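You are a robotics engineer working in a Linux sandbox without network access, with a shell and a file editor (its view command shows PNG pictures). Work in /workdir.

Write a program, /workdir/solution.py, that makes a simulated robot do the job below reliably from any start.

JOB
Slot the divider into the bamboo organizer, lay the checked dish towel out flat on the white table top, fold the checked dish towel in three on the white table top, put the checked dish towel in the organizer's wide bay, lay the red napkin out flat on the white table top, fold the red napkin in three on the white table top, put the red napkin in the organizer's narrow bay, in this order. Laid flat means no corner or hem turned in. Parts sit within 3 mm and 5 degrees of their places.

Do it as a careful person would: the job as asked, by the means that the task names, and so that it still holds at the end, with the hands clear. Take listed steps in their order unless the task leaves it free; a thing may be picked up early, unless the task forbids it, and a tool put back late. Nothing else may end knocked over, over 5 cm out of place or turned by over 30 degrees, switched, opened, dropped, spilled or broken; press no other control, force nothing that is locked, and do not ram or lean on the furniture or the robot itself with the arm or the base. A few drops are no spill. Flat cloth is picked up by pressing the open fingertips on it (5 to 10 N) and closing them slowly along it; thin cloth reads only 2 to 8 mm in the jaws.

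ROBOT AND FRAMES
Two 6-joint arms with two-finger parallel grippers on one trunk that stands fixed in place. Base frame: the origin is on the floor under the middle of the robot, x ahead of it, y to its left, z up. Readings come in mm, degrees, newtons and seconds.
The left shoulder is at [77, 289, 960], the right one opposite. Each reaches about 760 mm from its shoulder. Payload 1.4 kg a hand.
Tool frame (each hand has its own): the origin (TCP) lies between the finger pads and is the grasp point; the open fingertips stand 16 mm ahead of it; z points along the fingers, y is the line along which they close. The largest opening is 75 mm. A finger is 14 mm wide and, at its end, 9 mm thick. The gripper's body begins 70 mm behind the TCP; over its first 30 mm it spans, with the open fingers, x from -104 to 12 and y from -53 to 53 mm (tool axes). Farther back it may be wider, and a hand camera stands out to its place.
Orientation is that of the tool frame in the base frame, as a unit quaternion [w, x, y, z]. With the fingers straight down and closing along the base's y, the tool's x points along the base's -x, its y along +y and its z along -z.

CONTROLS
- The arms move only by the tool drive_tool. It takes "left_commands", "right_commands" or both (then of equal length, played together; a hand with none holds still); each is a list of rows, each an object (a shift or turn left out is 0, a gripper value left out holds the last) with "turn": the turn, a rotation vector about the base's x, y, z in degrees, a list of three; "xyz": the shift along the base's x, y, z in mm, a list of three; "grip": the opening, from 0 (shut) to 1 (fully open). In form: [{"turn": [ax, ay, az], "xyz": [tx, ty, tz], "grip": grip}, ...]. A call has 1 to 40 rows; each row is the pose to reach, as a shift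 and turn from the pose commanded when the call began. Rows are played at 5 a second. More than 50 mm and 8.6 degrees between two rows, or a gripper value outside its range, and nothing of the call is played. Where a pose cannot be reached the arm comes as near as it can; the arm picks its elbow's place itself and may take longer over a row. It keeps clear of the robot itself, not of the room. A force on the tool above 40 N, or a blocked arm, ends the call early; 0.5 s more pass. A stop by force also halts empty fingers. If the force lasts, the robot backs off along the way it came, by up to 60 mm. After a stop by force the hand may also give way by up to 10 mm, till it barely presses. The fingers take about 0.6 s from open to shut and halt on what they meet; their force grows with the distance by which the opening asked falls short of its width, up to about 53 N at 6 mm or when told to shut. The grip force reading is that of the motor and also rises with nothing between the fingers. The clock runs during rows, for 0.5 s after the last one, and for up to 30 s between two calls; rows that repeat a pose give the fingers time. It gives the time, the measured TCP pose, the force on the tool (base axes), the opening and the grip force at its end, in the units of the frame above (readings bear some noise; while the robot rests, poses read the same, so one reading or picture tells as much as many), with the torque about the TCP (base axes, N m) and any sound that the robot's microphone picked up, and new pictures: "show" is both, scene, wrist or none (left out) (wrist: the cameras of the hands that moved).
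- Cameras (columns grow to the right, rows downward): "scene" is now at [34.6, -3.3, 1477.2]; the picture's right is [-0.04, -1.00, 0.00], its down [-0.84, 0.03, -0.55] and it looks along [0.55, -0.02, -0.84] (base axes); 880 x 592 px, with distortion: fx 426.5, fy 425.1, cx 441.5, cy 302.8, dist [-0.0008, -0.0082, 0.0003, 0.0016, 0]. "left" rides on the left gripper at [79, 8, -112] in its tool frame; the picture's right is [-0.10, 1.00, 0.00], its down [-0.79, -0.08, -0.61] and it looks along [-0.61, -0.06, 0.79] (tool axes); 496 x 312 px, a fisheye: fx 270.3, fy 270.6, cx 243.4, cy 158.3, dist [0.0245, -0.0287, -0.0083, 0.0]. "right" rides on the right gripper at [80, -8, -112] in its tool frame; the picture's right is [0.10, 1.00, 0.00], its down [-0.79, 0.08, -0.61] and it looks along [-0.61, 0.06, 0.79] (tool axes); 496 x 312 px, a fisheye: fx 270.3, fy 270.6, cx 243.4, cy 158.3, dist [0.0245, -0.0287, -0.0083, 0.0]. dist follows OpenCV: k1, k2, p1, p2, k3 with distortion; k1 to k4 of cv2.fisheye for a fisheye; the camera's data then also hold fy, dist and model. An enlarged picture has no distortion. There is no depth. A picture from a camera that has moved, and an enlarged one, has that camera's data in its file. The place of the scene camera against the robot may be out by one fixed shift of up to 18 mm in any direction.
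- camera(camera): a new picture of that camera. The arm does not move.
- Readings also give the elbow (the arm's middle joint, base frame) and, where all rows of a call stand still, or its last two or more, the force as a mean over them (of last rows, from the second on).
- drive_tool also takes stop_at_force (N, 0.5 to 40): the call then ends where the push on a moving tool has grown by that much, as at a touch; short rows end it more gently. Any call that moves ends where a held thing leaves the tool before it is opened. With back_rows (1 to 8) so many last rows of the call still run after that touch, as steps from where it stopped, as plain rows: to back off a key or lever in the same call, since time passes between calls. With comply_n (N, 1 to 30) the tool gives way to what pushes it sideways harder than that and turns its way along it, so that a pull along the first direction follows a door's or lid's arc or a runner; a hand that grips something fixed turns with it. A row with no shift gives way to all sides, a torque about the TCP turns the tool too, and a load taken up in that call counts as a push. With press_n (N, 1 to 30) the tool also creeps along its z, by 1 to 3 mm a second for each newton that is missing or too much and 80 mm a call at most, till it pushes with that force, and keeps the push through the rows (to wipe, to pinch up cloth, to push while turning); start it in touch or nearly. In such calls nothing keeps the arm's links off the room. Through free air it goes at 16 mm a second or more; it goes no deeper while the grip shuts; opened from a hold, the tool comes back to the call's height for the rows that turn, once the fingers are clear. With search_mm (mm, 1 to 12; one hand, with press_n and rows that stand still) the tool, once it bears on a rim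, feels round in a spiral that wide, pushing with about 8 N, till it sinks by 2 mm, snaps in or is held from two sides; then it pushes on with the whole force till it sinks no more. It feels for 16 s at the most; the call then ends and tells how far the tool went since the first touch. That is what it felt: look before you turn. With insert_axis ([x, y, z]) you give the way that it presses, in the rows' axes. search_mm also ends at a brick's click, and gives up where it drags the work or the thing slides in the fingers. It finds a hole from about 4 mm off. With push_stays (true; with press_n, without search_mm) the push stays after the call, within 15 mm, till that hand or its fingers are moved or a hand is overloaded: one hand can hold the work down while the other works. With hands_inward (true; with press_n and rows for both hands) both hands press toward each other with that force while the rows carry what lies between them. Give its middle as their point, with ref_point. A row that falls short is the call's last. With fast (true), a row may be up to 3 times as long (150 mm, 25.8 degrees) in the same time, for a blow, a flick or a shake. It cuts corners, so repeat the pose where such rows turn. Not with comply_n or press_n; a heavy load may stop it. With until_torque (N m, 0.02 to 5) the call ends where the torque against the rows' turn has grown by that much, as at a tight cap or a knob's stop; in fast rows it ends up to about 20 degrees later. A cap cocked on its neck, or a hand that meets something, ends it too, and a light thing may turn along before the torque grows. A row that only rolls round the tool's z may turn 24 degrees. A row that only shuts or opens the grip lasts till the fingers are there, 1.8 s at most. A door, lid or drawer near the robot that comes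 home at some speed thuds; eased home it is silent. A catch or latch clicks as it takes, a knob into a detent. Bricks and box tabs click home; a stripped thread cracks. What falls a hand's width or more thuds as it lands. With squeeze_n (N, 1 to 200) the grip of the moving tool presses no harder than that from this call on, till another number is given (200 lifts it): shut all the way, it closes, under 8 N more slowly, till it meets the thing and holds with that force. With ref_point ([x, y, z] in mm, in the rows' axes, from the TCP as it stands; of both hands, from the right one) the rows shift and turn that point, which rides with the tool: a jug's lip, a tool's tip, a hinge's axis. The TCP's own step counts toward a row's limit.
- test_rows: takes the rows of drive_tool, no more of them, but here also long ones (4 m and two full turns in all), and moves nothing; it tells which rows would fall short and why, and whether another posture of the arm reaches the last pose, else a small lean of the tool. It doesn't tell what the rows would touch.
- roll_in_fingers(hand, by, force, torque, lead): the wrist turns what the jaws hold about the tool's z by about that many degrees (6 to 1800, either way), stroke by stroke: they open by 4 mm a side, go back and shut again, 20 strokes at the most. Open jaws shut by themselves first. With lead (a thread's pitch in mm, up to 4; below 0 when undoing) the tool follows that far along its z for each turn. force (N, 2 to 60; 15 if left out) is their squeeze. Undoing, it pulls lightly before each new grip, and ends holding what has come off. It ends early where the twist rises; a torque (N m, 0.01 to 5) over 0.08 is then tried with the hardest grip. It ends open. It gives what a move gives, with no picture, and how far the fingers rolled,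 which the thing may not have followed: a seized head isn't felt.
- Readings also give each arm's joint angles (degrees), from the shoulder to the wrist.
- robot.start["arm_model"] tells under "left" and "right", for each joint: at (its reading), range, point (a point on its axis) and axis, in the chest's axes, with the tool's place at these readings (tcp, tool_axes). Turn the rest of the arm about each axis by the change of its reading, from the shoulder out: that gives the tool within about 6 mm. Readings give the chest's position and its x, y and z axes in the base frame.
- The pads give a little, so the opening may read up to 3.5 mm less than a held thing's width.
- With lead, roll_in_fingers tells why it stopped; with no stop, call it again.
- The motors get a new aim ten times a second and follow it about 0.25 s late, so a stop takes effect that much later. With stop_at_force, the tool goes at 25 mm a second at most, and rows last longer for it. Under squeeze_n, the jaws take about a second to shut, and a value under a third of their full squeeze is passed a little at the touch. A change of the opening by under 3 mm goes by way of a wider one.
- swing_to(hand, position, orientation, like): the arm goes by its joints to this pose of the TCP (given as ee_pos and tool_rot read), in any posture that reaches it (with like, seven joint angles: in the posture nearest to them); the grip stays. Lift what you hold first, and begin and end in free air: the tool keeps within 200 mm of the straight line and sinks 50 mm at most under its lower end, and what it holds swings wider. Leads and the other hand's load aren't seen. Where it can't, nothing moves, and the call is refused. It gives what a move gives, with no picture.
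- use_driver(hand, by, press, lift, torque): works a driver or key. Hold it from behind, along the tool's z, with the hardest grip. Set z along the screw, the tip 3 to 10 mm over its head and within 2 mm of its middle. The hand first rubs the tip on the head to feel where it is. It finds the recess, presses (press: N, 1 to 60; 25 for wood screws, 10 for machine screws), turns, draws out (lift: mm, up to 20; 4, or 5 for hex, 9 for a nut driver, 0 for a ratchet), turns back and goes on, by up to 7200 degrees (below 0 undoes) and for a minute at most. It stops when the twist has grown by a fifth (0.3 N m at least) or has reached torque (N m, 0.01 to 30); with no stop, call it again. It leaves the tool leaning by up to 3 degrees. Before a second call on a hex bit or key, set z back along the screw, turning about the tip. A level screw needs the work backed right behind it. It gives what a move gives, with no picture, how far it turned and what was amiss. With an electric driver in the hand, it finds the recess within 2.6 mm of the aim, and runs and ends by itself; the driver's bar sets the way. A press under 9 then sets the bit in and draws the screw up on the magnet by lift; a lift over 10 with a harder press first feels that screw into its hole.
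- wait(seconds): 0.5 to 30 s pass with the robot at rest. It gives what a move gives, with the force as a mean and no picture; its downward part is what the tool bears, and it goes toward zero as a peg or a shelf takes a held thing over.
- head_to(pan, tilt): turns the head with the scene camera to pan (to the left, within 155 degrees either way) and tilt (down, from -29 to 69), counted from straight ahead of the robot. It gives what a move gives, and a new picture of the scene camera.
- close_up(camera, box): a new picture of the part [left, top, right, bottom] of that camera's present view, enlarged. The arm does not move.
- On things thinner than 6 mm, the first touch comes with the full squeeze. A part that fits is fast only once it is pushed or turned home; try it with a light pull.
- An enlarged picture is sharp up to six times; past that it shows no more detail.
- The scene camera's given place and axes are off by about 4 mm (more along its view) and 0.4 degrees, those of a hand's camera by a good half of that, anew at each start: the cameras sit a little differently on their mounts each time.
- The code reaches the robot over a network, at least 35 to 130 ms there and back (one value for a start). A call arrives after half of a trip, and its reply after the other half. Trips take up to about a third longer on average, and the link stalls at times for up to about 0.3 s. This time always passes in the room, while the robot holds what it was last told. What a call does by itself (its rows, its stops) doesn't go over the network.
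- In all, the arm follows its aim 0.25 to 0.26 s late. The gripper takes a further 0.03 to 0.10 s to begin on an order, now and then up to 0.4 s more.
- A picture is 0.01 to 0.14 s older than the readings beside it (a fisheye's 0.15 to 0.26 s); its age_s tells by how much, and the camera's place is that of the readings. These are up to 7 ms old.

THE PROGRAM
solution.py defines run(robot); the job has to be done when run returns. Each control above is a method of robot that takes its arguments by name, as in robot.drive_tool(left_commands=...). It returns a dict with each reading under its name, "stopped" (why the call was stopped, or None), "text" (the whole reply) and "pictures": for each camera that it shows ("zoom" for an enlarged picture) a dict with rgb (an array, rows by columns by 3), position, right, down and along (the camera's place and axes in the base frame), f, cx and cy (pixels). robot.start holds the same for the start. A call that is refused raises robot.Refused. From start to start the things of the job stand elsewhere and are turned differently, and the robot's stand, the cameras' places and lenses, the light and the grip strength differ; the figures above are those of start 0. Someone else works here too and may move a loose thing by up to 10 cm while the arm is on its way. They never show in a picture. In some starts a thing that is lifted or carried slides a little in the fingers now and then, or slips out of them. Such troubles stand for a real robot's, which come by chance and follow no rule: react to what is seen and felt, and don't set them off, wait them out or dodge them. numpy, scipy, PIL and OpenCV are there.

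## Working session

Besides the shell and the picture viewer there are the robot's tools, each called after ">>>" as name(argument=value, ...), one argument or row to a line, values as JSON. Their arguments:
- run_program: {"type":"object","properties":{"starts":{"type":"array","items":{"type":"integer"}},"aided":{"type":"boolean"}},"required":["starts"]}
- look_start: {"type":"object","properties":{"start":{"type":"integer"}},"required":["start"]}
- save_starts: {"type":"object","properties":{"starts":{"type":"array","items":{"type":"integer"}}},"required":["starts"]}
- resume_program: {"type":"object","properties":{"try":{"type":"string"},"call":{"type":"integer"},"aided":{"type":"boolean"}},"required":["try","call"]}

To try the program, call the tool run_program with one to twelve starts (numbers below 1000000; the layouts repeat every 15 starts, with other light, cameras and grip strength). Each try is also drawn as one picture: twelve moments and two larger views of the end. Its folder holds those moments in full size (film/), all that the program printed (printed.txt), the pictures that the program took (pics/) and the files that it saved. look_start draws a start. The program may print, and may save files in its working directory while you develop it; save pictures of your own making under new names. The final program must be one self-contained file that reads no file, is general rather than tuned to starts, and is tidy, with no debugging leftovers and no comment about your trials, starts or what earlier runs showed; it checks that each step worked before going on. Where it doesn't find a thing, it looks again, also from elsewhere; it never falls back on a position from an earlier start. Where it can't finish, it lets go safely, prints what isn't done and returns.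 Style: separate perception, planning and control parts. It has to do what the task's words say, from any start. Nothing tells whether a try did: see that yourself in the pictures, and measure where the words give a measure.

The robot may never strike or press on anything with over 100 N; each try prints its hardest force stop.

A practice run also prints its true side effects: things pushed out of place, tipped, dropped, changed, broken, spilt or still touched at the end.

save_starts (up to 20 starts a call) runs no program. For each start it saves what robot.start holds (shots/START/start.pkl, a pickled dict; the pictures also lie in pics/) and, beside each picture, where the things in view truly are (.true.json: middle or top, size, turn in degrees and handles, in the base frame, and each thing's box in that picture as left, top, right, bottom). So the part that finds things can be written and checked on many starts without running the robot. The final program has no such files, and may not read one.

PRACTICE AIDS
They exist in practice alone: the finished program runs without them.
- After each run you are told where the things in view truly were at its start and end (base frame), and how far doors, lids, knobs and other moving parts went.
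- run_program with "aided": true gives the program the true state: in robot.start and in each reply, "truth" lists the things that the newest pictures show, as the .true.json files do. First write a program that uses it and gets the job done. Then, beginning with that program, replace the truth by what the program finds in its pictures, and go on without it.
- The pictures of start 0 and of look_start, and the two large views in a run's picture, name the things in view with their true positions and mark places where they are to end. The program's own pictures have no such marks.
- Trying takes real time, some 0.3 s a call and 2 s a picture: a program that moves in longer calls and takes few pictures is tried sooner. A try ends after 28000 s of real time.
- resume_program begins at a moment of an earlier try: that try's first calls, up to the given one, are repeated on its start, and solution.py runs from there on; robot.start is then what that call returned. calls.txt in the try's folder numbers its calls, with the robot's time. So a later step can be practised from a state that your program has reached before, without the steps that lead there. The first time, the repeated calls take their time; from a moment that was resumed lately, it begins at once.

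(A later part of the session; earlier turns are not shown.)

View /workdir/dev/s.png

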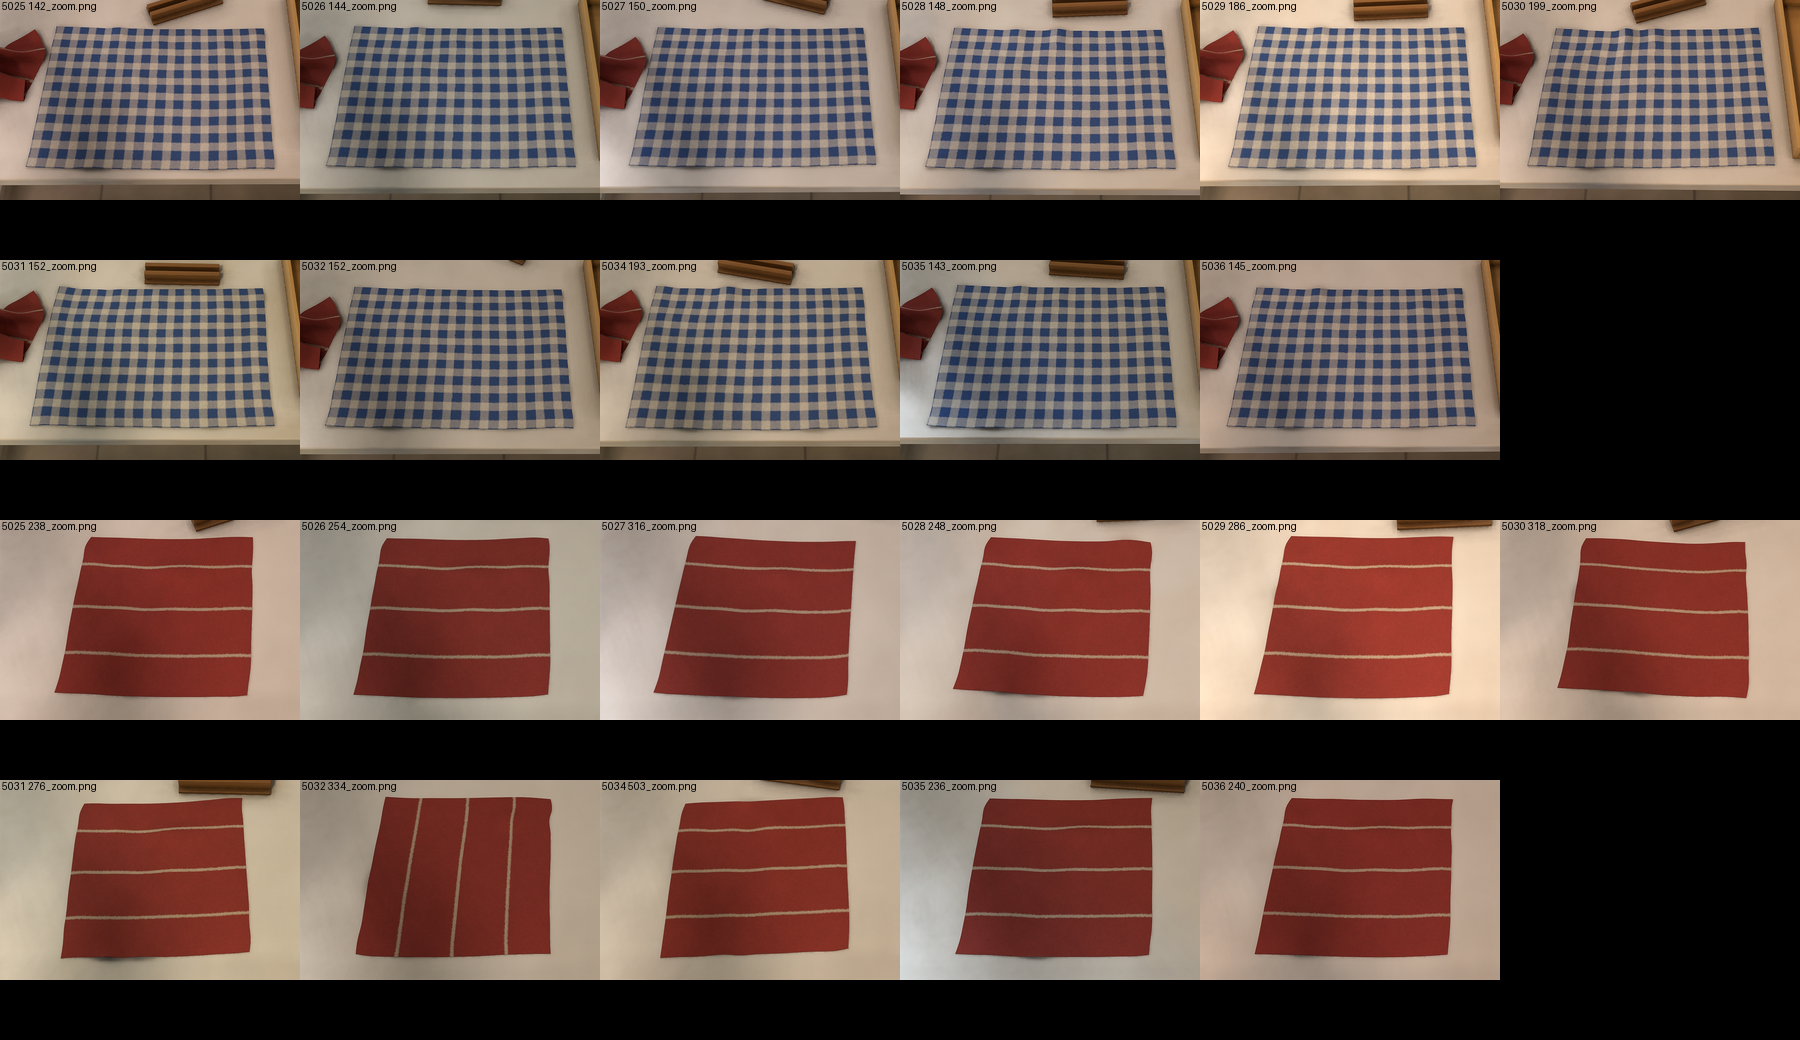

